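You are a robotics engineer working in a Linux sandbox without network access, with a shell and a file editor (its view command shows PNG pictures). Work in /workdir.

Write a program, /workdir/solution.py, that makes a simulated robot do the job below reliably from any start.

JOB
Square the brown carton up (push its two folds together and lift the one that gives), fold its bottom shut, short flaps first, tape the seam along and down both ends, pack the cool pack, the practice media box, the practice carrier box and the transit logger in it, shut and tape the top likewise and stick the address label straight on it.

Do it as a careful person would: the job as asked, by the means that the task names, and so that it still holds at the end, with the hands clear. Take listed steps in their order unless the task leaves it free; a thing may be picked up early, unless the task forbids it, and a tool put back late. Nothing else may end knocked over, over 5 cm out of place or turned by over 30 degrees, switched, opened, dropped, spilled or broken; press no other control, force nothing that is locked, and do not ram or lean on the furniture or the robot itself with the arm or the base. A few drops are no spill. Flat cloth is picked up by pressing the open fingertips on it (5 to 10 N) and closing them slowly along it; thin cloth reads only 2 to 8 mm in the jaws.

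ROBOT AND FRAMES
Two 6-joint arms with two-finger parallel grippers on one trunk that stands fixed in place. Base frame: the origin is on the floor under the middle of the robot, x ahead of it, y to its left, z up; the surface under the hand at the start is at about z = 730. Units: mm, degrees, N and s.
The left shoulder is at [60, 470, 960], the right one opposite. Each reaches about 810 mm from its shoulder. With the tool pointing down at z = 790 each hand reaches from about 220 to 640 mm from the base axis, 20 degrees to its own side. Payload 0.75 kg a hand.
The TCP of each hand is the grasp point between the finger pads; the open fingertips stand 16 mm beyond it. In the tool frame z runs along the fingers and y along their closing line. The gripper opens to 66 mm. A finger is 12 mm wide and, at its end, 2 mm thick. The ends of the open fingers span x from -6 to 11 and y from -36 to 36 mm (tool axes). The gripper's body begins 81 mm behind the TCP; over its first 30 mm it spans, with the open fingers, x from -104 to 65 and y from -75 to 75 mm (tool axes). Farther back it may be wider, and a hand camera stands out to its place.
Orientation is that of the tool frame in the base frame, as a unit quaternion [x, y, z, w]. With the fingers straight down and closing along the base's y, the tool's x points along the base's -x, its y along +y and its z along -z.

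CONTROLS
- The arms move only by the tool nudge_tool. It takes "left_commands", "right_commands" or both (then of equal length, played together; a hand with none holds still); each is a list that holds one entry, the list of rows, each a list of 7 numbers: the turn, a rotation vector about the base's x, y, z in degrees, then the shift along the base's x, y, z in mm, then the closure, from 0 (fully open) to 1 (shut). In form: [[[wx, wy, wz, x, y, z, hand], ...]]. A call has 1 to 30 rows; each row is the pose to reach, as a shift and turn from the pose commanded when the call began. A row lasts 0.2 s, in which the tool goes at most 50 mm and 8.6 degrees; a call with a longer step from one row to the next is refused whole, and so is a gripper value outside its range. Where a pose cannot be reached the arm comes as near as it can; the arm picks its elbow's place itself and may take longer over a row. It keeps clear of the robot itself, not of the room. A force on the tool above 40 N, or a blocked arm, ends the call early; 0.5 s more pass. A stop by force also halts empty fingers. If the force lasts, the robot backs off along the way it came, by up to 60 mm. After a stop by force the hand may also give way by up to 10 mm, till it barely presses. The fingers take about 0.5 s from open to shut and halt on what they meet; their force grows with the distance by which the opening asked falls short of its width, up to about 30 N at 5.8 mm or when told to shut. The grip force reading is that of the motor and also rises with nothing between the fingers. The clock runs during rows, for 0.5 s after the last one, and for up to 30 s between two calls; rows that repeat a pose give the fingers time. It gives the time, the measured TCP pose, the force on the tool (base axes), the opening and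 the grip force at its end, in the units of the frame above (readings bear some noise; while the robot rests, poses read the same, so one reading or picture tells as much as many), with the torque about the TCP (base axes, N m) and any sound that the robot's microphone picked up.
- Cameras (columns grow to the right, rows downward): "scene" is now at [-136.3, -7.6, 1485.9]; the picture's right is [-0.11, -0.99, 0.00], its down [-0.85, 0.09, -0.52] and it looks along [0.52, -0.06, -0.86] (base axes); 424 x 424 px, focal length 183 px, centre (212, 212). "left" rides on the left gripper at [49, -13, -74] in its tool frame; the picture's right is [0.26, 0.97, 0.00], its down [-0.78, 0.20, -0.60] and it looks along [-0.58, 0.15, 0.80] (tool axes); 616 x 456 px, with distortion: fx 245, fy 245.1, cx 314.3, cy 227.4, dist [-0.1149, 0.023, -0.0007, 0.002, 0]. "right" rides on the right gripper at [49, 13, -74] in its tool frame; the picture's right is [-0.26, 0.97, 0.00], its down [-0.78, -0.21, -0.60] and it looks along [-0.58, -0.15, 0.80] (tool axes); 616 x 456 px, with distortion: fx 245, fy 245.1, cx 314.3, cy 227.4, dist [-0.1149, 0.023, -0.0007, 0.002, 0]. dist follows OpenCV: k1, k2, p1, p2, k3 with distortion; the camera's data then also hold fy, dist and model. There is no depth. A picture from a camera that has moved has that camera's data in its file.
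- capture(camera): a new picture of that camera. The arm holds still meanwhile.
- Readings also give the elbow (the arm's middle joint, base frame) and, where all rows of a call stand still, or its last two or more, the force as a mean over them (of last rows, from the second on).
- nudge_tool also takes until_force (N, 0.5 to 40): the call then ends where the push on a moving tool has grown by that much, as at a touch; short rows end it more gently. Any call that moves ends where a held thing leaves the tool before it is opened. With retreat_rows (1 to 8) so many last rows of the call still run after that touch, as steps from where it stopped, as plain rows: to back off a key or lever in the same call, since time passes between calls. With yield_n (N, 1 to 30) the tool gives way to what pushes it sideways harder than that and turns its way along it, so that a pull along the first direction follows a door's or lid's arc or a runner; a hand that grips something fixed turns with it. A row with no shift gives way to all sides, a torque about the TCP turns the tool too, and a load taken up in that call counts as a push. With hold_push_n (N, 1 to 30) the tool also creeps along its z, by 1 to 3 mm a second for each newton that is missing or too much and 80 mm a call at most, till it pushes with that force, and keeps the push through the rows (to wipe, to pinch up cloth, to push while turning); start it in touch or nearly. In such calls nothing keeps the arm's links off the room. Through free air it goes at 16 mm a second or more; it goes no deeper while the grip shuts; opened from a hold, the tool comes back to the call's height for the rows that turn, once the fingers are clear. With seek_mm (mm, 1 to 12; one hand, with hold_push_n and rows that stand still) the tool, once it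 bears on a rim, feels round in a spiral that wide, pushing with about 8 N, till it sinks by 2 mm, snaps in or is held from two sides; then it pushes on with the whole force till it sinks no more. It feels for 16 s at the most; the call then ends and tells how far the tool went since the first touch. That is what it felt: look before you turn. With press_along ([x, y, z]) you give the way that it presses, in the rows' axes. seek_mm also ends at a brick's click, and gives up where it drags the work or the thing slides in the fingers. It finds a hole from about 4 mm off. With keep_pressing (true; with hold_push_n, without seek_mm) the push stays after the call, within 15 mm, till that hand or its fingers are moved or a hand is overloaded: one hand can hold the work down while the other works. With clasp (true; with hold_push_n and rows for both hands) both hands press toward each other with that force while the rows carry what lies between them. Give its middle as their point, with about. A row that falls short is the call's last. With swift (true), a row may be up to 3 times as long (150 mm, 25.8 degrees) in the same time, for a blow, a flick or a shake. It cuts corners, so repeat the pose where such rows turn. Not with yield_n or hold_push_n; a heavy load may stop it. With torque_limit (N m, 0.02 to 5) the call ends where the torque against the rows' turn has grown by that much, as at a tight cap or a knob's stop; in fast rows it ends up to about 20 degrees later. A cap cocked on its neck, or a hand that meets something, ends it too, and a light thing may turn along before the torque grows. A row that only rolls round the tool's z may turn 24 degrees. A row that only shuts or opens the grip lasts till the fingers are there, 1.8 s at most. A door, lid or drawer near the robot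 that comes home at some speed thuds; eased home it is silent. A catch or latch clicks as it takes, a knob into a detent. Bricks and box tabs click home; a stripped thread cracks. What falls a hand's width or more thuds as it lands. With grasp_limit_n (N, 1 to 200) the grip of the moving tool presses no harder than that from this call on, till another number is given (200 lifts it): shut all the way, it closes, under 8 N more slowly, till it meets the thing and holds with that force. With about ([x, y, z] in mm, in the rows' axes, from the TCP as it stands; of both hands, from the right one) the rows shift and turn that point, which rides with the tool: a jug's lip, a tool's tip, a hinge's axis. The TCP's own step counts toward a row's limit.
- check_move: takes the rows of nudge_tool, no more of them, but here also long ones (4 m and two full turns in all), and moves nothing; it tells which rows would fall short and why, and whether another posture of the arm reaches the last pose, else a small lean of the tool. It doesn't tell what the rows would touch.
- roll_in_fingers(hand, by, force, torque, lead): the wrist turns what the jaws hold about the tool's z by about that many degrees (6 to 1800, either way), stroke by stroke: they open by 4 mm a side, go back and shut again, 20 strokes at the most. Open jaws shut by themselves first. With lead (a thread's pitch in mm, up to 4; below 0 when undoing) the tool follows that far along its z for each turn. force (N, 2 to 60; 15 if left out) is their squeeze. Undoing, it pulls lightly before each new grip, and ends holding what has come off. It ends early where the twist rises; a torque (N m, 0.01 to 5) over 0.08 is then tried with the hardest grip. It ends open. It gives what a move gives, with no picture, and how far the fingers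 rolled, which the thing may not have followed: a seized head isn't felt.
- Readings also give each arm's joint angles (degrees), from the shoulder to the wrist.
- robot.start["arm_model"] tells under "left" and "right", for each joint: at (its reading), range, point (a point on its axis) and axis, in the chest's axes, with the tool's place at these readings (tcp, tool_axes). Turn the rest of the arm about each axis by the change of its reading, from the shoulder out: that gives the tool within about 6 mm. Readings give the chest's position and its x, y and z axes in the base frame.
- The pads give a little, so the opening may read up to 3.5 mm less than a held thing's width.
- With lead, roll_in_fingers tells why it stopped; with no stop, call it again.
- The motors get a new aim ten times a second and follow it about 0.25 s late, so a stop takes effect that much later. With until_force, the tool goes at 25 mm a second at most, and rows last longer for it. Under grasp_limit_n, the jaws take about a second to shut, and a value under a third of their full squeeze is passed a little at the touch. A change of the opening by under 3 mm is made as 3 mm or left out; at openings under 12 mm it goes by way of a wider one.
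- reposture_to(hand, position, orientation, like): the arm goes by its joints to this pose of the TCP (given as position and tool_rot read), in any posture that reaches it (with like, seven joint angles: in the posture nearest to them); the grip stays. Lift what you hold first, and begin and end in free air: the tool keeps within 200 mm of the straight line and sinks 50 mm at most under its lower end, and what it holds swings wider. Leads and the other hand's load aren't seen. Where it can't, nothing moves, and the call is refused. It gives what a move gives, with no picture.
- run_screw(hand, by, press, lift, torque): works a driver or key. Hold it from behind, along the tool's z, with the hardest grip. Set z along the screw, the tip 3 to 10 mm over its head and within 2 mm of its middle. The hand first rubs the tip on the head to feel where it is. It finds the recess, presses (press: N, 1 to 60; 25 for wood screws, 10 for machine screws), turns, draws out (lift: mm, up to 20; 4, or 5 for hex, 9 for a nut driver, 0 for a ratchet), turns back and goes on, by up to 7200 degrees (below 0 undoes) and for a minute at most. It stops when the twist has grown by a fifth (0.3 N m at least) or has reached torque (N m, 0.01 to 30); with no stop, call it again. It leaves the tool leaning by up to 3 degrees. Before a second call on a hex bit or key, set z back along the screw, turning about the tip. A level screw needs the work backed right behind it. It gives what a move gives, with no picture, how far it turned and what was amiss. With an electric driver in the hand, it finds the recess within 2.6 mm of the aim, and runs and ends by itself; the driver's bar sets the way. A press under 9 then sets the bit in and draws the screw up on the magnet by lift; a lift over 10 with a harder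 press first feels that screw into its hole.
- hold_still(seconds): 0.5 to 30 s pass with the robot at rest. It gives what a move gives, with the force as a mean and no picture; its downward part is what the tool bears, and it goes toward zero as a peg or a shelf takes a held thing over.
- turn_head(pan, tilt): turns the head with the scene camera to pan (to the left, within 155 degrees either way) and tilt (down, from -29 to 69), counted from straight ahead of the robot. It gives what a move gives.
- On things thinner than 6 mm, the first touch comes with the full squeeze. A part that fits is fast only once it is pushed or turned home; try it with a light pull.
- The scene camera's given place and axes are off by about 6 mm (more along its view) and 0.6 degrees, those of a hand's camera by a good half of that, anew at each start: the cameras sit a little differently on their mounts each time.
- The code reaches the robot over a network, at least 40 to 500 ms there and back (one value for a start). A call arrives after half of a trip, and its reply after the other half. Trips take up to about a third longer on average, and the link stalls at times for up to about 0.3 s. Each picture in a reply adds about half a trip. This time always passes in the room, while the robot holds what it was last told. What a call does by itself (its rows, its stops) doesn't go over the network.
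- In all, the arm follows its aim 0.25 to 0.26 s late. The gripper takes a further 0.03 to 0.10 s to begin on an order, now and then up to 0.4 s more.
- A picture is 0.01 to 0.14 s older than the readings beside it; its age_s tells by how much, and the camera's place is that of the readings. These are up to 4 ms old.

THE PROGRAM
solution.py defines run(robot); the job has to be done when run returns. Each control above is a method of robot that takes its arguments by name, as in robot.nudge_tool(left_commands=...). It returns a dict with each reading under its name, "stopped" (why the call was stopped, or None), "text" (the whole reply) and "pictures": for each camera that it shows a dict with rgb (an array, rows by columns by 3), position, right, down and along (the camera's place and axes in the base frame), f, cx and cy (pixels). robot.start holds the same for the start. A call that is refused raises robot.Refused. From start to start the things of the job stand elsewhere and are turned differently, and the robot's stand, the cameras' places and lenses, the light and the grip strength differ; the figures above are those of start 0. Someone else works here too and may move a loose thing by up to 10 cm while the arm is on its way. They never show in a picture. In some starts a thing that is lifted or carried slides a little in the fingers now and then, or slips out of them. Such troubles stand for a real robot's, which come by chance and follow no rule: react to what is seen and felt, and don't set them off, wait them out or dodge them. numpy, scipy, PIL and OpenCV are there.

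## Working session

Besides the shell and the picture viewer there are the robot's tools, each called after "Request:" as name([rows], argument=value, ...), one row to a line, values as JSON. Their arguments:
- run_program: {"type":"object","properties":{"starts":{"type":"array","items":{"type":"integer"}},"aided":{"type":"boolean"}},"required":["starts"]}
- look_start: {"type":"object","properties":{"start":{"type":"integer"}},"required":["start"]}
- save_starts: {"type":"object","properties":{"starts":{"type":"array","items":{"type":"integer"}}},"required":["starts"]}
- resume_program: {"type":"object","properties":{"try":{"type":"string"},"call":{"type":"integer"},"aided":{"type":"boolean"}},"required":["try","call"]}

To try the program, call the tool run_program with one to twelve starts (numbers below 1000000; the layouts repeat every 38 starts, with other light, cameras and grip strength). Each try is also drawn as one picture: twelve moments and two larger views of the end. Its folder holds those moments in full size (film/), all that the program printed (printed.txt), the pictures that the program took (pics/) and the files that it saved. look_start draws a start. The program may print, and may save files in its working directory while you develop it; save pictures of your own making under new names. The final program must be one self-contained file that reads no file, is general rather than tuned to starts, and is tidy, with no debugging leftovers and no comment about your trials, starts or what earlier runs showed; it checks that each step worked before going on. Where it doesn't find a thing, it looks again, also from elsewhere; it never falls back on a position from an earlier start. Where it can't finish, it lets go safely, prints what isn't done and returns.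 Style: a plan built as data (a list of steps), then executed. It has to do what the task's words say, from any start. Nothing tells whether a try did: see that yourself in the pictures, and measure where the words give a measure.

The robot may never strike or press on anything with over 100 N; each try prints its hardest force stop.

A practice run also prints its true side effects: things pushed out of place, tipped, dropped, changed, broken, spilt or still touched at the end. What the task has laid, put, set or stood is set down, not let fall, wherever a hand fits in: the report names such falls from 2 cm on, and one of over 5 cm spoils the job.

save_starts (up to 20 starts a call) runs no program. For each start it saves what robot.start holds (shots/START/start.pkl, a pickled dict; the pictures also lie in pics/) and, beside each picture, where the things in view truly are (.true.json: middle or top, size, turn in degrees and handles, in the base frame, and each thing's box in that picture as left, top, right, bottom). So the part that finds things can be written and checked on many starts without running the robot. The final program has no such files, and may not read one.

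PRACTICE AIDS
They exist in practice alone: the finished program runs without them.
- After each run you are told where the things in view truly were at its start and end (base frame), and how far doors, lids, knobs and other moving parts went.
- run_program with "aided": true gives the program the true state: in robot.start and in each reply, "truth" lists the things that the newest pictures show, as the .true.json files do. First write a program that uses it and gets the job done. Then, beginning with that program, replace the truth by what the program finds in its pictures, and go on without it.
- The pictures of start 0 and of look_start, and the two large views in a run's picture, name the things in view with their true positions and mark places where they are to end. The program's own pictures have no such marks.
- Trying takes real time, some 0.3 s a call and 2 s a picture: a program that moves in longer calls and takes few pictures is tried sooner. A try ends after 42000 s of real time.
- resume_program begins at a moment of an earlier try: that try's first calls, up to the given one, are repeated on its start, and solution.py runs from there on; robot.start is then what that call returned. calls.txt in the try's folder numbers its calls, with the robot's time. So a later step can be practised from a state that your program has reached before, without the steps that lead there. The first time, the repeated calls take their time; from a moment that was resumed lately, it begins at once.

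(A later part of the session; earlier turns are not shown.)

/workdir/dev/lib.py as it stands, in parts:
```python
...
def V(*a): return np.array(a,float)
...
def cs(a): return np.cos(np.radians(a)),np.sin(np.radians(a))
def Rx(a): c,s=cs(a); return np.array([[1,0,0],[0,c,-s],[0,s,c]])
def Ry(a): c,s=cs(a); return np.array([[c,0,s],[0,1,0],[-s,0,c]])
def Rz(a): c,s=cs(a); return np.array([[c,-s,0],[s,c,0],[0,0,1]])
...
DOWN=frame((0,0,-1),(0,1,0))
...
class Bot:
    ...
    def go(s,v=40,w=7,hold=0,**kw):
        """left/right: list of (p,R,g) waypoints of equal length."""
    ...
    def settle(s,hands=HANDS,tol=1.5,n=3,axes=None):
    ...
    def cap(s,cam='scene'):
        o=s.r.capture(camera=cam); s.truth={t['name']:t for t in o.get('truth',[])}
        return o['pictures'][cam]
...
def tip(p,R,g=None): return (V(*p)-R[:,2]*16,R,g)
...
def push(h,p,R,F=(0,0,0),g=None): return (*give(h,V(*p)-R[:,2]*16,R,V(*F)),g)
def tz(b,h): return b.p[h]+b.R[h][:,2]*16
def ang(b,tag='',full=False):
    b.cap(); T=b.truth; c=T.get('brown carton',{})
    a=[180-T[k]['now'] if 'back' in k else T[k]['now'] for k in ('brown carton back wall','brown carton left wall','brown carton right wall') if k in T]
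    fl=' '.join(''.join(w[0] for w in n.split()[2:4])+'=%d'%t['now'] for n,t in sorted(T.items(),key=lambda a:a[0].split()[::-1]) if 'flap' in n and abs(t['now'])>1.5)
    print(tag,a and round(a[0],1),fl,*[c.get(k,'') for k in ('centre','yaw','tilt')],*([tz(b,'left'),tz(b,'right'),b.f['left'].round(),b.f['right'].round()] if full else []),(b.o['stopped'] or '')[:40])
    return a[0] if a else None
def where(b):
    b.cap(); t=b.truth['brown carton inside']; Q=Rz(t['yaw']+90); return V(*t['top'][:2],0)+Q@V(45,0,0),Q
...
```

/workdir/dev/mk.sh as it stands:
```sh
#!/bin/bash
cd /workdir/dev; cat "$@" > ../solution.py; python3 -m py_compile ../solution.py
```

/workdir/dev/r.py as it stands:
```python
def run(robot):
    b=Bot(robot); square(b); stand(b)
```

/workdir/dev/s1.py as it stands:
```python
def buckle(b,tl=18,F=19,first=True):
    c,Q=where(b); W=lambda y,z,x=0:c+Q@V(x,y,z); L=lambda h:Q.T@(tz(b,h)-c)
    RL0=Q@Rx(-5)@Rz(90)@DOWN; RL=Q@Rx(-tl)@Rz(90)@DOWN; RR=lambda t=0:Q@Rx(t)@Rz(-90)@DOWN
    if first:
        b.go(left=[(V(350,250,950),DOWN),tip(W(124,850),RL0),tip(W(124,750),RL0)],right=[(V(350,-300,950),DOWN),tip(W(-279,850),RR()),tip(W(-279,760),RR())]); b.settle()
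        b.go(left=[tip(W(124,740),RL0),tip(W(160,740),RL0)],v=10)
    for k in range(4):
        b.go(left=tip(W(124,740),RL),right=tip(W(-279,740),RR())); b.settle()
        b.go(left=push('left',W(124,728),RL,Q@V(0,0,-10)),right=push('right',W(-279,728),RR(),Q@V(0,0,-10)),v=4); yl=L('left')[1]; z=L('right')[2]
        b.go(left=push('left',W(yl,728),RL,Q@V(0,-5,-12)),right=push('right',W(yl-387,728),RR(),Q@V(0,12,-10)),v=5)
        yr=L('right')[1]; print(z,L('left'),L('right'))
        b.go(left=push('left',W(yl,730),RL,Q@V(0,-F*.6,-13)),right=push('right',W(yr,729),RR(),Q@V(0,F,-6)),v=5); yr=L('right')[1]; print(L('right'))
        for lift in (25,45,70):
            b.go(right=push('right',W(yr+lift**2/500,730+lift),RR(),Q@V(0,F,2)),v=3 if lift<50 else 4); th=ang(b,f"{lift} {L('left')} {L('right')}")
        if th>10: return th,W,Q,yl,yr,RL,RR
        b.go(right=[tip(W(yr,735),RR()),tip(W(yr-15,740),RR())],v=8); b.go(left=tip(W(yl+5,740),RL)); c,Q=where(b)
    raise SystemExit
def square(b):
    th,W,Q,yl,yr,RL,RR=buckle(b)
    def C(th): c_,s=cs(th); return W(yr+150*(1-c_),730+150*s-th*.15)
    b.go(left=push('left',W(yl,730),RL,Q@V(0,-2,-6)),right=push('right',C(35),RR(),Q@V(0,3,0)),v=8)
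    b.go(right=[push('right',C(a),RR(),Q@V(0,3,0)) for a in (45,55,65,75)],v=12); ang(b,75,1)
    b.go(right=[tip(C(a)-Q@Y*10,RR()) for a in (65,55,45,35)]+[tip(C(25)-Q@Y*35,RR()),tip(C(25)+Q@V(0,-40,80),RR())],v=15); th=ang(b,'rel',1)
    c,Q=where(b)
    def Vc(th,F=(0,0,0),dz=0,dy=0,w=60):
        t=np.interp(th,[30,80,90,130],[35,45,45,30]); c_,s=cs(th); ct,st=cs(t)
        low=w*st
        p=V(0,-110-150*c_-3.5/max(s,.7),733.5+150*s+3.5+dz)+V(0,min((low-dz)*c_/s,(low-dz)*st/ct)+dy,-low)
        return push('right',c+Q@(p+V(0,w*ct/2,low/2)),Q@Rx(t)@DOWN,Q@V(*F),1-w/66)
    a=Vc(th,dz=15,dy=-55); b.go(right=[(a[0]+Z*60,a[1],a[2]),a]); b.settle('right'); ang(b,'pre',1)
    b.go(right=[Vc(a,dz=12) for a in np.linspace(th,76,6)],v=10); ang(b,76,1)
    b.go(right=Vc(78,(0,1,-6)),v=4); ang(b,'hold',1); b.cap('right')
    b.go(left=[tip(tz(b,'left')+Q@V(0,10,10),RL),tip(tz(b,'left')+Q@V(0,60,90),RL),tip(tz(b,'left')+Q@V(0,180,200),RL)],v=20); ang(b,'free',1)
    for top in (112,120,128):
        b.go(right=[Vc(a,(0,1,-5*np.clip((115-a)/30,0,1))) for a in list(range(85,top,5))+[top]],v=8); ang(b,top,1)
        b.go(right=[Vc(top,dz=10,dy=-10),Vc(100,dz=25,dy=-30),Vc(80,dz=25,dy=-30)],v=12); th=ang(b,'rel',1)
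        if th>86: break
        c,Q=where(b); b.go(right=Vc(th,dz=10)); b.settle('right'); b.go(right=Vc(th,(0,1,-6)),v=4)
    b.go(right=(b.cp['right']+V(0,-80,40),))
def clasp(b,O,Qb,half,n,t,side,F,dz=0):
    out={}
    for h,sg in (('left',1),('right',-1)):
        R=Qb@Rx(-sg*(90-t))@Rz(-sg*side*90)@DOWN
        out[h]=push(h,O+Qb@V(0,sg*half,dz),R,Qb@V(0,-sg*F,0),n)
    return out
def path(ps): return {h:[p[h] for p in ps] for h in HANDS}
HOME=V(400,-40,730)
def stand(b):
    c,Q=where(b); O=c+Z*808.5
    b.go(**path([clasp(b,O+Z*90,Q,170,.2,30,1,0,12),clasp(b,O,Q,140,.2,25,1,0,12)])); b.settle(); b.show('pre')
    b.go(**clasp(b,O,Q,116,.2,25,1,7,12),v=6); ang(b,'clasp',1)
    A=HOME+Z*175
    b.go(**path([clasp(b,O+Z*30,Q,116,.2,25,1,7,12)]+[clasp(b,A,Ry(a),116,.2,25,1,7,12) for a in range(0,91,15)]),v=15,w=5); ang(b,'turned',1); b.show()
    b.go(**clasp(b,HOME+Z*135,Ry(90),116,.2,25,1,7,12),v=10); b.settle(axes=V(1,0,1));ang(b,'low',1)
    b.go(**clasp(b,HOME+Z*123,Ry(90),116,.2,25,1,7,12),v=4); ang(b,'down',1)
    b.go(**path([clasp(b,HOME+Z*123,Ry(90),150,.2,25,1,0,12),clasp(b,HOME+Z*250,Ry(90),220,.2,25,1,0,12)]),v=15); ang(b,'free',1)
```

Request:
run_program(starts=[3], aided=true)

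```text
start 3: the program ran to its end; ended at 124 s after 81 calls; force stops 2, the hardest at 40 N; side effects: course carton left bottom is still touched; picture: runs/021_start3/film.png
truly, at the start (base frame, mm): brown carton middle [420.0, -15.0, 732.0], turned -90.0 degrees; cool pack middle [367.0, 174.0, 742.0], turned 162.0 degrees; brown carton inside top [375.0, -15.0, 808.0], turned -90.0 degrees; practice media box middle [363.0, 392.0, 749.0], turned -106.0 degrees; practice carrier box middle [549.0, 256.0, 743.0], turned -108.0 degrees; transit logger middle [432.0, 276.0, 739.0], turned 107.0 degrees; address label middle [375.0, -535.0, 806.0], turned -90.0 degrees; brown carton back bottom flap middle [331.0, -165.0, 741.0], turned to 0.0 degrees (shut 90.0, open 0.0); brown carton back wall middle [420.0, -165.0, 741.0], turned to 178.0 degrees (shut 90.0, open 0.0); brown carton front bottom flap middle [331.0, -15.0, 732.0], turned to 0.0 degrees (shut 90.0, open 0.0); brown carton left bottom flap middle [335.0, 20.0, 738.0], turned to 0.0 degrees (shut 90.0, open 0.0); brown carton left wall middle [420.0, 20.0, 738.0], turned to 2.0 degrees (shut 90.0, open 0.0); brown carton back top flap middle [509.0, -165.0, 741.0], turned to 0.0 degrees (shut 90.0, open 0.0); brown carton front top flap middle [509.0, -15.0, 732.0], turned to 0.0 degrees (shut 90.0, open 0.0); brown carton left top flap middle [505.0, 20.0, 738.0], turned to 0.0 degrees (shut 90.0, open 0.0); blue tape gun middle [444.0, -391.0, 759.0], turned 10.0 degrees
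truly, at the end (base frame, mm): brown carton middle [229.0, 9.0, 732.0], turned -42.0 degrees; cool pack middle [344.0, 317.0, 742.0], turned -166.0 degrees; brown carton inside top [170.0, -26.0, 788.0], turned -42.0 degrees; practice media box middle [360.0, 403.0, 749.0], turned -105.0 degrees; practice carrier box middle [564.0, 357.0, 743.0], turned -98.0 degrees; transit logger middle [418.0, 346.0, 739.0], turned 104.0 degrees; address label middle [375.0, -535.0, 806.0], turned -90.0 degrees; brown carton right wall middle [351.0, -106.0, 810.0], turned to 11.7 degrees (shut 90.0, open 0.0); brown carton right bottom flap middle [304.0, -172.0, 785.0], turned to -0.0 degrees (shut 90.0, open 0.0); brown carton back top flap middle [365.0, -13.0, 840.0], turned to -1.2 degrees (shut 90.0, open 0.0); blue tape gun middle [444.0, -391.0, 759.0], turned 10.0 degrees; brown carton back wall middle [316.0, -83.0, 814.0], turned to 168.3 degrees (shut 90.0, open 0.0); brown carton right top flap middle [398.0, -39.0, 834.0], turned to -0.0 degrees (shut 90.0, open 0.0); brown carton back bottom flap middle [267.0, -152.0, 789.0], turned to -1.1 degrees (shut 90.0, open 0.0); brown carton front top flap middle [279.0, 79.0, 757.0], turned to -1.0 degrees (shut 90.0, open 0.0); brown carton left top flap middle [243.0, 98.0, 759.0], turned to 1.6 degrees (shut 90.0, open 0.0)
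truly, parts that move: brown carton back bottom flap turns from 90 (shut) to 0 (open) degrees: 0 at the start, -4.7 to 0 on the way, -1.1 at the end; brown carton back wall turns from 90 (shut) to 0 (open) degrees: 178 at the start, 103.1 to 178 on the way, 168.3 at the end; brown carton front bottom flap turns from 90 (shut) to 0 (open) degrees: 0 at the start, 0 to 8.9 on the way, 8.8 at the end; brown carton left bottom flap turns from 90 (shut) to 0 (open) degrees: 0 at the start, 0 to 0 on the way, 0 at the end; brown carton left wall turns from 90 (shut) to 0 (open) degrees: 2 at the start, 2 to 76.9 on the way, 11.7 at the end; brown carton back top flap turns from 90 (shut) to 0 (open) degrees: 0 at the start, -1.7 to 0 on the way, -1.2 at the end; brown carton front top flap turns from 90 (shut) to 0 (open) degrees: 0 at the start, -5.7 to 0.2 on the way, -1 at the end; brown carton left top flap turns from 90 (shut) to 0 (open) degrees: 0 at the start, -5.3 to 5.9 on the way, 1.6 at the end
d): the held
LIMIT right -8.0 [39.2 47.  58.4 45.8 56.6 12.1]
STOP stopped in row 11 (right hand): the arm was blocked (hand on something outside); the comma
rel 2.0 lt=-1 [435.0, 203.0, 772.0] -75.0 20 [460.6 183.3 791.1] [507.6  31.4 820.8] [ 2. -0.  1.] [12. 10. -0.] stopped in row 11 (right hand): the arm 
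LIMIT right -0.9482439216130985 [38.3 70.9 36.5 36.4 62.5  8.9]
LIMIT right -4.810134002137943 [39.1 74.8 32.7 34.2 64.3  8.4]
LIMIT right -3.6469017978097185 [39.3 73.6 33.6 34.  64.2  9.5]
LIMIT right -3.605670366334479 [39.3 73.6 33.7 34.  64.2  9.4]
LIMIT right -4.845319880205452 [39.4 74.8 33.6 35.7 62.8 10. ]
STOP stopped in row 21 (right hand): the held thing left the tool; the commanded pose is now th
pre t=104 l p=[358.5 322.4 919.4] e=[0. 0. 0.] er=[0. 0. 0.] f=[ 0.3  0.  -1.2] gap=53.0 q=[  2  -7 145  80  45 -96] stopped in row 21 (right hand): the held thing left the tool; the commanded pose is now th
pre t=104 r p=[424.2 -47.1 879.6] e=[0. 0. 0.] er=[0. 0. 0.] f=[ 0.2  0.7 -0.5] gap=53.5 q=[ 34  42  79  62  64 -98] stopped in row 21 (right hand): the held thing left the tool; the commanded pose is now th
LIMIT left -2.4785002586039866 [  18.3   23.3  152.9  130.4   63.4 -177.5]
STOP stopped in row 19 (right hand): the arm was blocked; the commanded pose is now the measure
clasp 2.0 bb=-4 fb=8 ft=-3 lt=3 [234.0, 60.0, 761.0] -27.0 32 [334.  249.8 845.7] [416.4   4.1 836.6] [ 1. -0. -6.] [5. 6. 0.] stopped in row 19 (right hand): the arm 
STOP stopped in row 6 (right hand): the arm was blocked; the commanded pose is now the measured
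turned 3.2 bb=-4 ft=-5 lt=5 [240.0, 66.0, 765.0] -26.0 35 [328.3 232.8 857.5] [418.5  12.6 850. ] [ 1. -1. -1.] [4. 2. 1.] stopped in row 6 (right hand): the arm w
 t=111 l p=[322.3 246.1 864. ] e=[0. 0. 0.] er=[0. 0. 0.] f=[ 0.8 -1.  -1.1] gap=53.0 q=[  17   14  153  124   60 -168] stopped in row 6 (right hand): the arm was blocked; the commanded pose is now the measured
 t=111 r p=[424.3  -0.6 856.9] e=[0. 0. 0.] er=[0. 0. 0.] f=[4.1 2.2 1.3] gap=53.5 q=[ 37  52  68  70  67 -99] stopped in row 6 (right hand): the arm was blocked; the commanded pose is now the measured
low 11.7 lt=1 [229.0, 9.0, 732.0] -42.0 27 [399.7  63.6 866.5] [ 403.5 -138.1  868.7] [-6.  3.  3.] [-2.  0. -1.] 
down 11.7 lt=1 [229.0, 9.0, 732.0] -42.0 27 [399.9  63.4 854.8] [ 404.  -138.4  865.1] [-6.  3.  4.] [-5. -2.  4.] 
free 11.7 lt=1 [229.0, 9.0, 732.0] -42.0 27 [415.9 178.8 972. ] [ 416.4 -254.4  980.9] [ 8. -3. -5.] [ 4.  2. -5.]
```

```bash
cd /workdir; head -22 runs/021_start3/printed.txt | cut -c1-220; ls runs/021_start3/pics | grep right; grep -n "" runs/021_start3/calls.txt | sed -n 14,36p | tr '\n' ';'
```

```text
STOP stopped in row 10 (right hand): the force on the tool passed its limit at 40 N (the readin
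729.4301093204942 [ -3.3 126.8 729.9] [  -1.9 -277.9  730.3]
[  -1.  -260.7  729.9]
25 [ -3.2 127.8 730. ] [   2.8 -258.   750.4] 9.8  [424.0, -2.0, 732.0] -90.0 0 
45 [ -3.2 127.8 730. ] [   3.9 -252.6  772.6] 19.0  [425.0, -2.0, 732.0] -90.0 0 
70 [ -3.2 127.6 730.1] [   4.6 -239.5  802.2] 31.6  [425.0, -3.0, 732.0] -90.0 0 
75 76.9  [426.0, -5.0, 733.0] -90.0 1 [416.6 112.5 730.1] [ 427.9 -167.2  868.3] [-6.  6. 12.] [-4. -8.  4.] 
rel 25.6  [424.0, -4.0, 732.0] -90.0 0 [416.7 112.5 730.2] [ 418.9 -300.9  862.3] [-7.  7. 14.] [-0.  0. -4.] 
pre 25.6  [424.0, -4.0, 732.0] -90.0 0 [416.6 112.4 730.2] [ 422.9 -270.5  796.7] [-6.  7. 12.] [ 3.  0. -4.] 
76 62.1  [428.0, -5.0, 742.0] -88.0 5 [416.7 112.5 730.2] [ 433.7 -138.7  868.1] [-6.  6. 11.] [-2. -8. -1.] 
hold 68.7  [429.0, -5.0, 735.0] -88.0 1 [416.7 112.5 730.1] [ 436.4 -134.7  859.4] [-5.  5. 11.] [ -1. -10.   7.] 
STOP stopped in row 5 (right hand): the held thing left the tool; the commanded pose is now the
free 43.1  [423.0, 47.0, 743.0] -91.0 6 [416.5 142.4 764. ] [ 421.7 -118.5  855.9] [-3.  2.  1.] [ 0. -1.  1.] stopped in row 5 (right hand): the held 
112 28.9  [431.0, 66.0, 767.0] -89.0 19 [421.6 149.  763.8] [438.3 -62.7 864.9] [-2.  4.  3.] [ -6. -11.   4.] 
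STOP stopped in row 5 (right hand): the held thing left the tool; the commanded pose is now the
rel 27.4  [427.0, 62.0, 766.0] -90.0 18 [417.1 143.9 764. ] [428.8 -82.1 875. ] [ 1. -1.  1.] [-1. -0.  1.] stopped in row 5 (right hand): the held 
STOP stopped in row 5 (right hand): the held thing left the tool; the commanded pose is now the
120 6.8  [421.0, 95.0, 752.0] -90.0 11 [417.1 143.9 764. ] [419.1 -95.8 790.1] [0. 0. 0.] [4. 2. 0.] stopped in row 5 (right hand): the held 
STOP stopped in row 16 (right hand): the arm was blocked (hand on something outside); the comma
rel 2.0  [453.0, 136.0, 783.0] -83.0 28 [442.4 167.3 774.8] [494.6 -19.9 855.8] [ 1. -0.  3.] [-4. -5. -2.] stopped in row 16 (right hand): the arm 
STOP stopped in row 1 (right hand): the force on the tool passed its limit at 40 N (the reading
LIMIT right -7.973902524889015 [52.  73.  11.3 22.3 74.1 42.6]
000_right.json
000_right.png
041_right.json
041_right.png
14:14 25.2 s nudge_tool;15:15 25.4 s capture;16:16 27.6 s nudge_tool;17:17 27.9 s capture;18:18 30.1 s nudge_tool;19:19 30.3 s capture;20:20 31.9 s nudge_tool;21:21 35.1 s nudge_tool;22:22 35.3 s capture;23:23 39.9 s nudge_tool;24:24 40.1 s capture;25:25 40.4 s capture;26:26 44.4 s nudge_tool;27:27 45.3 s nudge_tool;28:28 46.3 s nudge_tool;29:29 47.2 s nudge_tool;30:30 47.4 s capture;31:31 52.4 s nudge_tool;32:32 52.6 s capture;33:33 54.6 s nudge_tool;34:34 54.8 s capture;35:35 55.1 s capture;36:36 57.3 s nudge_tool;
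```

```bash
cd /workdir
python - <<'E'
s=open('dev/s1.py').read()
a=s.index("def square(b)"); e=s.index("def clasp(")
s=s[:a]+'''def square(b):
    th,W,Q,yl,yr,RL,RR=buckle(b)
    RL=Q@Rx(-28)@Rz(90)@DOWN
    def C(th): c_,s=cs(th); return W(yr+150*(1-c_),730+150*s-th*.1)
    b.go(left=push('left',W(yl,730),RL,Q@V(0,-1,-6)),right=push('right',C(38),RR(),Q@V(0,2,0)),v=8)
    b.go(right=[tip(C(a),RR()) for a in (45,55,65,75,84)],v=12); b.settle('right'); ang(b,84,1)
    P=C(84)-Q@X*34; Rv=lambda psi,t=20:Q@Rz(psi-90)@Rx(t)@DOWN
    fin=lambda p,R,F=(0,0,0):push('right',p+R[:,1]*34,R,Q@V(*F))
    b.go(right=[fin(P,Rv(0,22))]+[fin(P+Q@Y*12*(1-cs(a)[0]),Rv(a,22)) for a in (22,45,67,90)],w=5); b.settle('right'); ang(b,'yaw',1)
    P=P+Q@Y*12
    b.go(right=fin(P-Z*10,Rv(90),(0,0,-6)),v=3); ang(b,'press',1); b.cap('right')
    b.go(left=[tip(tz(b,'left')+Q@V(0,12,8),RL),tip(tz(b,'left')+Q@V(0,70,70),RL),tip(tz(b,'left')+Q@V(0,180,200),RL)],v=20); th=ang(b,'free',1)
    P=tz(b,'right')-b.R['right'][:,1]*34
    A=lambda a:P+Q@V(0,150*(cs(th)[0]-cs(a)[0]),150*(cs(a)[1]-cs(th)[1]))
    top=120
    b.go(right=[fin(A(a),Rv(90),(0,1,-6*np.clip((top-a)/30,0,1))) for a in np.linspace(th,top,8)],v=8); ang(b,top,1)
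    b.go(right=[fin(A(top-10)+Z*8,Rv(90)),fin(A(95)+Z*25-Q@Y*15,Rv(90)),fin(A(90)+Z*40-Q@Y*80,Rv(90))],v=12); th=ang(b,'rel',1)
    if abs(th-90)>15: raise SystemExit
'''+s[e:]
s=s.replace(",.2,",",0,").replace("Q@V(0,12,-10)),v=5)","Q@V(0,9,-7)),v=5)").replace("W(-279,728),RR(),Q@V(0,0,-10))","W(-279,728),RR(),Q@V(0,0,-7))")
open('dev/s1.py','w').write(s)
E
dev/mk.sh lib.py s1.py r.py
```

```text
(no output)
```

Request:
run_program(starts=[3], aided=true)

```text
start 3: the program ran to its end; ended at 62 s after 39 calls; force stops 1, the hardest at 40 N; side effects: none; picture: runs/022_start3/film.png
truly, at the start (base frame, mm): brown carton middle [420.0, -15.0, 732.0], turned -90.0 degrees; cool pack middle [367.0, 174.0, 742.0], turned 162.0 degrees; brown carton inside top [375.0, -15.0, 808.0], turned -90.0 degrees; practice media box middle [363.0, 392.0, 749.0], turned -106.0 degrees; practice carrier box middle [549.0, 256.0, 743.0], turned -108.0 degrees; transit logger middle [432.0, 276.0, 739.0], turned 107.0 degrees; address label middle [375.0, -535.0, 806.0], turned -90.0 degrees; brown carton back bottom flap middle [331.0, -165.0, 741.0], turned to 0.0 degrees (shut 90.0, open 0.0); brown carton back wall middle [420.0, -165.0, 741.0], turned to 178.0 degrees (shut 90.0, open 0.0); brown carton front bottom flap middle [331.0, -15.0, 732.0], turned to 0.0 degrees (shut 90.0, open 0.0); brown carton left bottom flap middle [335.0, 20.0, 738.0], turned to 0.0 degrees (shut 90.0, open 0.0); brown carton left wall middle [420.0, 20.0, 738.0], turned to 2.0 degrees (shut 90.0, open 0.0); brown carton back top flap middle [509.0, -165.0, 741.0], turned to 0.0 degrees (shut 90.0, open 0.0); brown carton front top flap middle [509.0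, -15.0, 732.0], turned to 0.0 degrees (shut 90.0, open 0.0); brown carton left top flap middle [505.0, 20.0, 738.0], turned to 0.0 degrees (shut 90.0, open 0.0); blue tape gun middle [444.0, -391.0, 759.0], turned 10.0 degrees
truly, at the end (base frame, mm): brown carton middle [393.0, 31.0, 732.0], turned -95.0 degrees; cool pack middle [367.0, 191.0, 742.0], turned 166.0 degrees; brown carton inside top [349.0, 35.0, 808.0], turned -95.0 degrees; practice media box middle [363.0, 392.0, 749.0], turned -106.0 degrees; practice carrier box middle [549.0, 256.0, 743.0], turned -108.0 degrees; transit logger middle [432.0, 276.0, 739.0], turned 107.0 degrees; address label middle [375.0, -535.0, 806.0], turned -90.0 degrees; brown carton back wall middle [386.0, -47.0, 864.0], turned to 121.3 degrees (shut 90.0, open 0.0); brown carton right wall middle [379.0, -119.0, 797.0], turned to 58.7 degrees (shut 90.0, open 0.0); brown carton right top flap middle [464.0, -127.0, 797.0], turned to 0.0 degrees (shut 90.0, open 0.0); brown carton back top flap middle [474.0, -55.0, 864.0], turned to 0.0 degrees (shut 90.0, open 0.0); brown carton right bottom flap middle [294.0, -111.0, 797.0], turned to 0.0 degrees (shut 90.0, open 0.0); brown carton back bottom flap middle [297.0, -38.0, 864.0], turned to 0.0 degrees (shut 90.0, open 0.0); brown carton left wall middle [400.0, 103.0, 799.0], turned to 58.7 degrees (shut 90.0, open 0.0); brown carton left bottom flap middle [315.0, 111.0, 799.0], turned to 0.0 degrees (shut 90.0, open 0.0); brown carton left top flap middle [484.0, 95.0, 799.0], turned to 0.0 degrees (shut 90.0, open 0.0)
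truly, parts that move: brown carton back bottom flap turns from 90 (shut) to 0 (open) degrees: 0 at the start, 0 to 0 on the way, 0 at the end; brown carton back wall turns from 90 (shut) to 0 (open) degrees: 178 at the start, 62.7 to 178 on the way, 121.3 at the end; brown carton front bottom flap turns from 90 (shut) to 0 (open) degrees: 0 at the start, 0 to 0.5 on the way, 0.5 at the end; brown carton left bottom flap turns from 90 (shut) to 0 (open) degrees: 0 at the start, 0 to 0 on the way, 0 at the end; brown carton left wall turns from 90 (shut) to 0 (open) degrees: 2 at the start, 2 to 117.3 on the way, 58.7 at the end; brown carton back top flap turns from 90 (shut) to 0 (open) degrees: 0 at the start, 0 to 0 on the way, 0 at the end; brown carton front top flap turns from 90 (shut) to 0 (open) degrees: 0 at the start, 0 to 0.5 on the way, 0.4 at the end; brown carton left top flap turns from 90 (shut) to 0 (open) degrees: 0 at the start, 0 to 0 on the way, 0 at the end
STOP stopped in row 9 (right hand): the force on the tool passed its limit at 40 N (the reading
729.964869797852 [ -2.6 126.4 730. ] [  -0.1 -277.4  730.3]
[  -0.7 -260.9  730.2]
25 [ -2.6 127.8 729.7] [   3.  -257.9  752. ] 10.4  [423.0, -2.0, 732.0] -90.0 0 
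45 [ -2.6 127.7 729.7] [   3.9 -252.3  774.3] 19.3  [424.0, -3.0, 732.0] -90.0 0 
70 [ -2.6 127.6 729.7] [   4.2 -240.9  801.1] 30.8  [424.0, -3.0, 732.0] -90.0 0 
84 87.1  [423.0, -4.0, 734.0] -90.0 1 [417.5 112.3 730.7] [ 424.8 -141.4  872.2] [-4.  5. 14.] [8. 1. 8.] 
yaw 87.3  [395.0, -8.0, 733.0] -97.0 1 [417.6 112.3 730.7] [386.  -97.1 880.3] [-4.  6. 14.] [ 6.  4. -1.] 
press 87.2  [395.0, -8.0, 732.0] -97.0 0 [417.6 112.3 730.7] [385.8 -99.4 874.7] [-3.  5. 12.] [-4. -5. 10.] 
free 87.3  [395.0, -8.0, 732.0] -97.0 0 [417.1 289.6 925.6] [385.8 -98.9 874.8] [ 1. -0. -4.] [-4. -4. 11.] 
120 117.3  [388.0, 8.0, 732.0] -96.0 0 [416.9 289.6 925.8] [386.1 -18.1 858.9] [ 1. -1. -5.] [-5. -6.  2.] 
rel 58.7  [393.0, 31.0, 732.0] -95.0 0 [417.  289.6 925.8] [ 386.2 -168.1  912.7] [ 1. -1. -4.] [ 6.  4. -1.]
```

```bash
cd /workdir; grep -n "" runs/022_start3/calls.txt | sed -n 28,40p | tr '\n' ';'; cat > dev/r.py <<'E'
def run(robot):
    b=Bot(robot); c,Q=where(b); th=87; Rv=lambda psi,t=20:Q@Rz(psi-90)@Rx(t)@DOWN
    fin=lambda p,R,F=(0,0,0):push('right',p+R[:,1]*34,R,Q@V(*F))
    P=tz(b,'right')-b.R['right'][:,1]*34
    A=lambda a:P+Q@V(0,150*(cs(th)[0]-cs(a)[0]),150*(cs(a)[1]-cs(th)[1]))
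    def to(a0,a1): b.go(right=[fin(A(a),Rv(90),(0,0,6*np.clip((a-95)/25,0,1))) for a in np.linspace(a0,a1,6)],v=8)
    def rel(a0):
        b.go(right=[fin(A(a)+Z*(6+max(0,110-a)*.4),Rv(90)) for a in np.linspace(a0,80,8)],v=4); ang(b,'rel',1)
    to(87,135); ang(b,135,1); rel(135); robot.hold_still(seconds=15); ang(b,'wait',1)
E
dev/mk.sh lib.py s1.py r.py
```

```text
28:28 45.9 s nudge_tool;29:29 46.8 s nudge_tool;30:30 47.0 s capture;31:31 49.4 s nudge_tool;32:32 49.6 s capture;33:33 50.0 s capture;34:34 54.0 s nudge_tool;35:35 54.2 s capture;36:36 58.1 s nudge_tool;37:37 58.3 s capture;38:38 62.1 s nudge_tool;39:39 62.3 s capture;
```

Request:
resume_program(try="022_start3", call=34, aided=true)

```text
start 3: the program ran to its end; ended at 86 s after 8 calls; force stops 1, the hardest at 40 N; side effects: course carton back is still touched; picture: runs/023_start3/film.png
truly, at the start (base frame, mm): brown carton middle [420.0, -15.0, 732.0], turned -90.0 degrees; cool pack middle [367.0, 174.0, 742.0], turned 162.0 degrees; brown carton inside top [375.0, -15.0, 808.0], turned -90.0 degrees; practice media box middle [363.0, 392.0, 749.0], turned -106.0 degrees; practice carrier box middle [549.0, 256.0, 743.0], turned -108.0 degrees; transit logger middle [432.0, 276.0, 739.0], turned 107.0 degrees; address label middle [375.0, -535.0, 806.0], turned -90.0 degrees; brown carton back bottom flap middle [331.0, -165.0, 741.0], turned to 0.0 degrees (shut 90.0, open 0.0); brown carton back wall middle [420.0, -165.0, 741.0], turned to 178.0 degrees (shut 90.0, open 0.0); brown carton front bottom flap middle [331.0, -15.0, 732.0], turned to 0.0 degrees (shut 90.0, open 0.0); brown carton left bottom flap middle [335.0, 20.0, 738.0], turned to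 0.0 degrees (shut 90.0, open 0.0); brown carton left wall middle [420.0, 20.0, 738.0], turned to 2.0 degrees (shut 90.0, open 0.0); brown carton back top flap middle [509.0, -165.0, 741.0], turned to 0.0 degrees (shut 90.0, open 0.0); brown carton front top flap middle [509.0, -15.0, 732.0], turned to 0.0 degrees (shut 90.0, open 0.0); brown carton left top flap middle [505.0, 20.0, 738.0], turned to 0.0 degrees (shut 90.0, open 0.0); blue tape gun middle [444.0, -391.0, 759.0], turned 10.0 degrees
truly, at the end (base frame, mm): brown carton middle [393.0, -12.0, 732.0], turned -96.0 degrees; cool pack middle [367.0, 191.0, 742.0], turned 166.0 degrees; brown carton inside top [348.0, -7.0, 808.0], turned -96.0 degrees; practice media box middle [363.0, 392.0, 749.0], turned -106.0 degrees; practice carrier box middle [549.0, 256.0, 743.0], turned -108.0 degrees; transit logger middle [432.0, 276.0, 739.0], turned 107.0 degrees; address label middle [375.0, -535.0, 806.0], turned -90.0 degrees; brown carton right wall middle [380.0, -122.0, 809.0], turned to 90.5 degrees (shut 90.0, open 0.0); brown carton back wall middle [393.0, -10.0, 885.0], turned to 89.5 degrees (shut 90.0, open 0.0); brown carton right bottom flap middle [296.0, -112.0, 809.0], turned to 0.0 degrees (shut 90.0, open 0.0); brown carton right top flap middle [464.0, -132.0, 809.0], turned to 0.0 degrees (shut 90.0, open 0.0); brown carton back bottom flap middle [304.0, 0.0, 885.0], turned to 0.0 degrees (shut 90.0, open 0.0); brown carton back top flap middle [481.0, -20.0, 885.0], turned to 0.0 degrees (shut 90.0, open 0.0); brown carton front bottom flap middle [304.0, -2.0, 732.0], turned to 0.5 degrees (shut 90.0, open 0.0); brown carton left wall middle [405.0, 100.0, 809.0], turned to 90.5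 degrees (shut 90.0, open 0.0); brown carton left bottom flap middle [321.0, 110.0, 809.0], turned to -0.0 degrees (shut 90.0, open 0.0)
truly, parts that move: brown carton back bottom flap turns from 90 (shut) to 0 (open) degrees: 0 at the start, 0 to 0 on the way, 0 at the end; brown carton back wall turns from 90 (shut) to 0 (open) degrees: 178 at the start, 45 to 178 on the way, 89.5 at the end; brown carton front bottom flap turns from 90 (shut) to 0 (open) degrees: 0 at the start, 0 to 0.5 on the way, 0.5 at the end; brown carton left bottom flap turns from 90 (shut) to 0 (open) degrees: 0 at the start, 0 to 0 on the way, -0 at the end; brown carton left wall turns from 90 (shut) to 0 (open) degrees: 2 at the start, 2 to 135 on the way, 90.5 at the end; brown carton back top flap turns from 90 (shut) to 0 (open) degrees: 0 at the start, 0 to 0 on the way, 0 at the end; brown carton front top flap turns from 90 (shut) to 0 (open) degrees: 0 at the start, 0 to 0.5 on the way, 0.4 at the end; brown carton left top flap turns from 90 (shut) to 0 (open) degrees: 0 at the start, 0 to 0 on the way, 0 at the end
135 135.0  [401.0, 8.0, 732.0] -96.0 0 [417.  289.7 926. ] [404.7  13.5 836.9] [ 1. -0. -4.] [-6. -9.  1.] 
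rel 90.6  [392.0, -12.0, 732.0] -97.0 0 [417.1 289.7 926.1] [ 380.1 -113.4  876.5] [ 2. -1. -4.] [4. 5. 2.] 
wait 90.5  [393.0, -12.0, 732.0] -96.0 0 [417.1 289.7 926.1] [ 380.1 -113.4  876.5] [ 2. -1. -4.] [4. 5. 2.]
```

```bash
cd /workdir; cat runs/023_start3/calls.txt | tail -9; cat > dev/r.py <<'E'
def run(robot):
    b=Bot(robot)
    b.go(right=[(b.cp['right']+V(0,-10,15),),(b.cp['right']+V(0,-50,30),),(b.cp['right']+V(0,-110,60),)],v=4); ang(b,'rel',1)
    robot.hold_still(seconds=15); ang(b,'wait',1)
    stand(b)
E
dev/mk.sh lib.py s1.py r.py
```

```text
34 54.0 s nudge_tool
35 54.2 s capture
36 59.3 s nudge_tool
37 59.5 s capture
38 66.3 s nudge_tool
39 70.0 s nudge_tool
40 70.2 s capture
41 86.0 s hold_still
42 86.2 s capture
```

Request:
resume_program(try="023_start3", call=39, aided=true)

```text
start 3: the program crashed; ended at 95 s after 6 calls; force stops 0; side effects: none; picture: runs/024_start3/film.png
truly, at the start (base frame, mm): brown carton middle [420.0, -15.0, 732.0], turned -90.0 degrees; cool pack middle [367.0, 174.0, 742.0], turned 162.0 degrees; brown carton inside top [375.0, -15.0, 808.0], turned -90.0 degrees; practice media box middle [363.0, 392.0, 749.0], turned -106.0 degrees; practice carrier box middle [549.0, 256.0, 743.0], turned -108.0 degrees; transit logger middle [432.0, 276.0, 739.0], turned 107.0 degrees; address label middle [375.0, -535.0, 806.0], turned -90.0 degrees; brown carton back bottom flap middle [331.0, -165.0, 741.0], turned to 0.0 degrees (shut 90.0, open 0.0); brown carton back wall middle [420.0, -165.0, 741.0], turned to 178.0 degrees (shut 90.0, open 0.0); brown carton front bottom flap middle [331.0, -15.0, 732.0], turned to 0.0 degrees (shut 90.0, open 0.0); brown carton left bottom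 flap middle [335.0, 20.0, 738.0], turned to 0.0 degrees (shut 90.0, open 0.0); brown carton left wall middle [420.0, 20.0, 738.0], turned to 2.0 degrees (shut 90.0, open 0.0); brown carton back top flap middle [509.0, -165.0, 741.0], turned to 0.0 degrees (shut 90.0, open 0.0); brown carton front top flap middle [509.0, -15.0, 732.0], turned to 0.0 degrees (shut 90.0, open 0.0); brown carton left top flap middle [505.0, 20.0, 738.0], turned to 0.0 degrees (shut 90.0, open 0.0); blue tape gun middle [444.0, -391.0, 759.0], turned 10.0 degrees
truly, at the end (base frame, mm): brown carton middle [393.0, -12.0, 732.0], turned -96.0 degrees; cool pack middle [367.0, 191.0, 742.0], turned 166.0 degrees; practice media box middle [363.0, 392.0, 749.0], turned -106.0 degrees; practice carrier box middle [549.0, 256.0, 743.0], turned -108.0 degrees; transit logger middle [432.0, 276.0, 739.0], turned 107.0 degrees; address label middle [375.0, -535.0, 806.0], turned -90.0 degrees; brown carton right wall middle [380.0, -128.0, 808.0], turned to 85.7 degrees (shut 90.0, open 0.0); brown carton right top flap middle [464.0, -138.0, 808.0], turned to 0.0 degrees (shut 90.0, open 0.0); brown carton right bottom flap middle [295.0, -119.0, 808.0], turned to 0.0 degrees (shut 90.0, open 0.0); brown carton back wall middle [391.0, -23.0, 885.0], turned to 94.3 degrees (shut 90.0, open 0.0); brown carton back top flap middle [480.0, -32.0, 885.0], turned to 0.0 degrees (shut 90.0, open 0.0); brown carton back bottom flap middle [303.0, -13.0, 885.0], turned to 0.0 degrees (shut 90.0, open 0.0); brown carton left wall middle [404.0, 94.0, 809.0], turned to 85.7 degrees (shut 90.0, open 0.0); brown carton left bottom flap middle [320.0, 103.0, 809.0], turned to -0.0 degrees (shut 90.0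, open 0.0); blue tape gun middle [444.0, -391.0, 759.0], turned 10.0 degrees; brown carton left top flap middle [489.0, 85.0, 809.0], turned to 0.0 degrees (shut 90.0, open 0.0)
truly, parts that move: brown carton back bottom flap turns from 90 (shut) to 0 (open) degrees: 0 at the start, 0 to 0 on the way, 0 at the end; brown carton back wall turns from 90 (shut) to 0 (open) degrees: 178 at the start, 45 to 178 on the way, 94.3 at the end; brown carton front bottom flap turns from 90 (shut) to 0 (open) degrees: 0 at the start, 0 to 0.5 on the way, 0.5 at the end; brown carton left bottom flap turns from 90 (shut) to 0 (open) degrees: 0 at the start, 0 to 0 on the way, -0 at the end; brown carton left wall turns from 90 (shut) to 0 (open) degrees: 2 at the start, 2 to 135 on the way, 85.7 at the end; brown carton back top flap turns from 90 (shut) to 0 (open) degrees: 0 at the start, 0 to 0 on the way, 0 at the end; brown carton front top flap turns from 90 (shut) to 0 (open) degrees: 0 at the start, 0 to 0 on the way, 0 at the end; brown carton left top flap turns from 90 (shut) to 0 (open) degrees: 0 at the start, 0 to 0 on the way, 0 at the end
rel 85.7  [393.0, -12.0, 732.0] -96.0 0 [417.1 289.7 926.1] [ 383.9 -226.4  936.1] [ 0. -1. -5.] [ 5.  3. -1.] 
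wait 85.7  [393.0, -12.0, 732.0] -96.0 0 [417.1 289.7 926.1] [ 383.9 -226.4  936.1] [ 0. -1. -5.] [ 5.  3. -1.] 
Traceback (most recent call last):
  File "solution.py", line 203, in run
    stand(b)
    ~~~~~^^^
  File "solution.py", line 191, in stand
    c,Q=where(b); O=c+Z*808.5
        ~~~~~^^^
  File "solution.py", line 145, in where
    b.cap(); t=b.truth['brown carton inside']; Q=Rz(t['yaw']+90); return V(*t['top'][:2],0)+Q@V(45,0,0),Q
               ~~~~~~~^^^^^^^^^^^^^^^^^^^^^^^
KeyError: 'brown carton inside'
```

```bash
cd /workdir
cat >> dev/lib.py <<'E'
def pose(b,cams=('scene',)):
    T={}
    for c in cams: b.cap(c); T.update(b.truth)
    th=[180-t['now'] if 'back' in n else t['now'] for n,t in T.items() if n.endswith('wall')]; th=th[0] if th else 90
    c_,s=cs(th); M={'front':V(0,75*c_,-75*s-1.75),'back':V(0,-75*c_,75*s+1.75),'left':V(0,110+1.75*s,1.75*c_),'right':V(0,-110-1.75*s,-1.75*c_)}
    A=[];B=[]
    for n,t in T.items():
        w=n.split()
        if n=='brown carton': A.append(M['front']); B.append(t['centre'])
        elif w[-1]=='wall': A.append(M[w[2]]); B.append(t['centre'])
        elif w[-1]=='flap': A.append(M[w[2]]+X*(1 if w[3]=='top' else -1)*(50.75 if w[2] in('front','back') else 47)); B.append(t['pivot'])
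    A=np.array(A);B=np.array(B,float); R=Rot.align_vectors(B-B.mean(0),A-A.mean(0))[0].as_matrix()
    O=B.mean(0)-R@A.mean(0); yaw=np.degrees(np.arctan2(-R[0,1],R[1,1]))
    fl=' '.join(''.join(w[0] for w in n.split()[2:4])+'=%d'%t['now'] for n,t in sorted(T.items(),key=lambda a:a[0].split()[::-1]) if 'flap' in n and abs(t['now'])>1.5)
    b.desc=f"O={O} yaw={yaw:.1f} u={R[:,0]*57.3} th={th:.1f} {fl}"
    return O,Rz(yaw),th
def rep(b,tag,full=False):
    r=pose(b); print(tag,b.desc,*([tz(b,'left'),tz(b,'right'),b.f['left'].round(),b.f['right'].round()] if full else []),(b.o['stopped'] or '')[:40]); return r
E
python - <<'E'
s=open('dev/s1.py').read()
a=s.index("def stand(b)")
s=s[:a]+'''def stand(b):
    O,Q,th=rep(b,'start')
    b.go(**path([clasp(b,O+Z*90,Q,170,0,30,1,0,12),clasp(b,O,Q,140,0,25,1,0,12)])); b.settle()
    b.go(**clasp(b,O,Q,116,0,25,1,7,12),v=6); rep(b,'clasp',1)
    A=HOME+Z*175
    b.go(**path([clasp(b,O+Z*30,Q,116,0,25,1,7,12)]+[clasp(b,A,Ry(a),116,0,25,1,7,12) for a in range(0,91,15)]),v=15,w=5); rep(b,'turned',1)
    b.go(**clasp(b,HOME+Z*135,Ry(90),116,0,25,1,7,12),v=10); b.settle(axes=V(1,0,1));rep(b,'low',1)
    b.go(**clasp(b,HOME+Z*123,Ry(90),116,0,25,1,7,12),v=4); rep(b,'down',1)
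    b.go(**path([clasp(b,HOME+Z*123,Ry(90),150,0,25,1,0,12),clasp(b,HOME+Z*250,Ry(90),220,0,25,1,0,12)]),v=15); rep(b,'free',1)
def shorts(b,H):
    O,Q,th=rep(b,'start'); O=V(*O[:2],H)
    def at(a,r,t=35,out=0):
        c,s=cs(a); return {h:tip(O+Q@V(0,sg*(111.75-r*s+(8+out)*c),r*c+(5+out)*s),Q@Rx(-sg*t)@Rz(-sg*90)@DOWN,0) for h,sg in (('left',1),('right',-1))}
    b.go(**path([at(0,90,out=50),at(0,45,out=20)])); b.settle()
    for a in (45,90,120,135,150):
        b.go(**path([at(x,45) for x in np.linspace(a-30 if a<130 else a-15,a,4)]),v=8); b.settle(n=1); rep(b,a,1)
        if a>=120:
            b.go(**path([at(x,45) for x in np.linspace(a,50,5)]),v=12); rep(b,'rel')
    b.go(**path([at(30,70),at(20,150,out=80)]),v=20); rep(b,'end'); b.cap('left')
'''
open('dev/s1.py','w').write(s)
E
cat > dev/r.py <<'E'
def run(robot):
    b=Bot(robot); stand(b); shorts(b,730+125+47)
E
dev/mk.sh lib.py s1.py r.py; cat runs/024_start3/calls.txt | tail -7
```

```text
39 70.0 s nudge_tool
40 76.8 s nudge_tool
41 78.1 s nudge_tool
42 78.3 s capture
43 94.1 s hold_still
44 94.3 s capture
45 94.6 s capture
```

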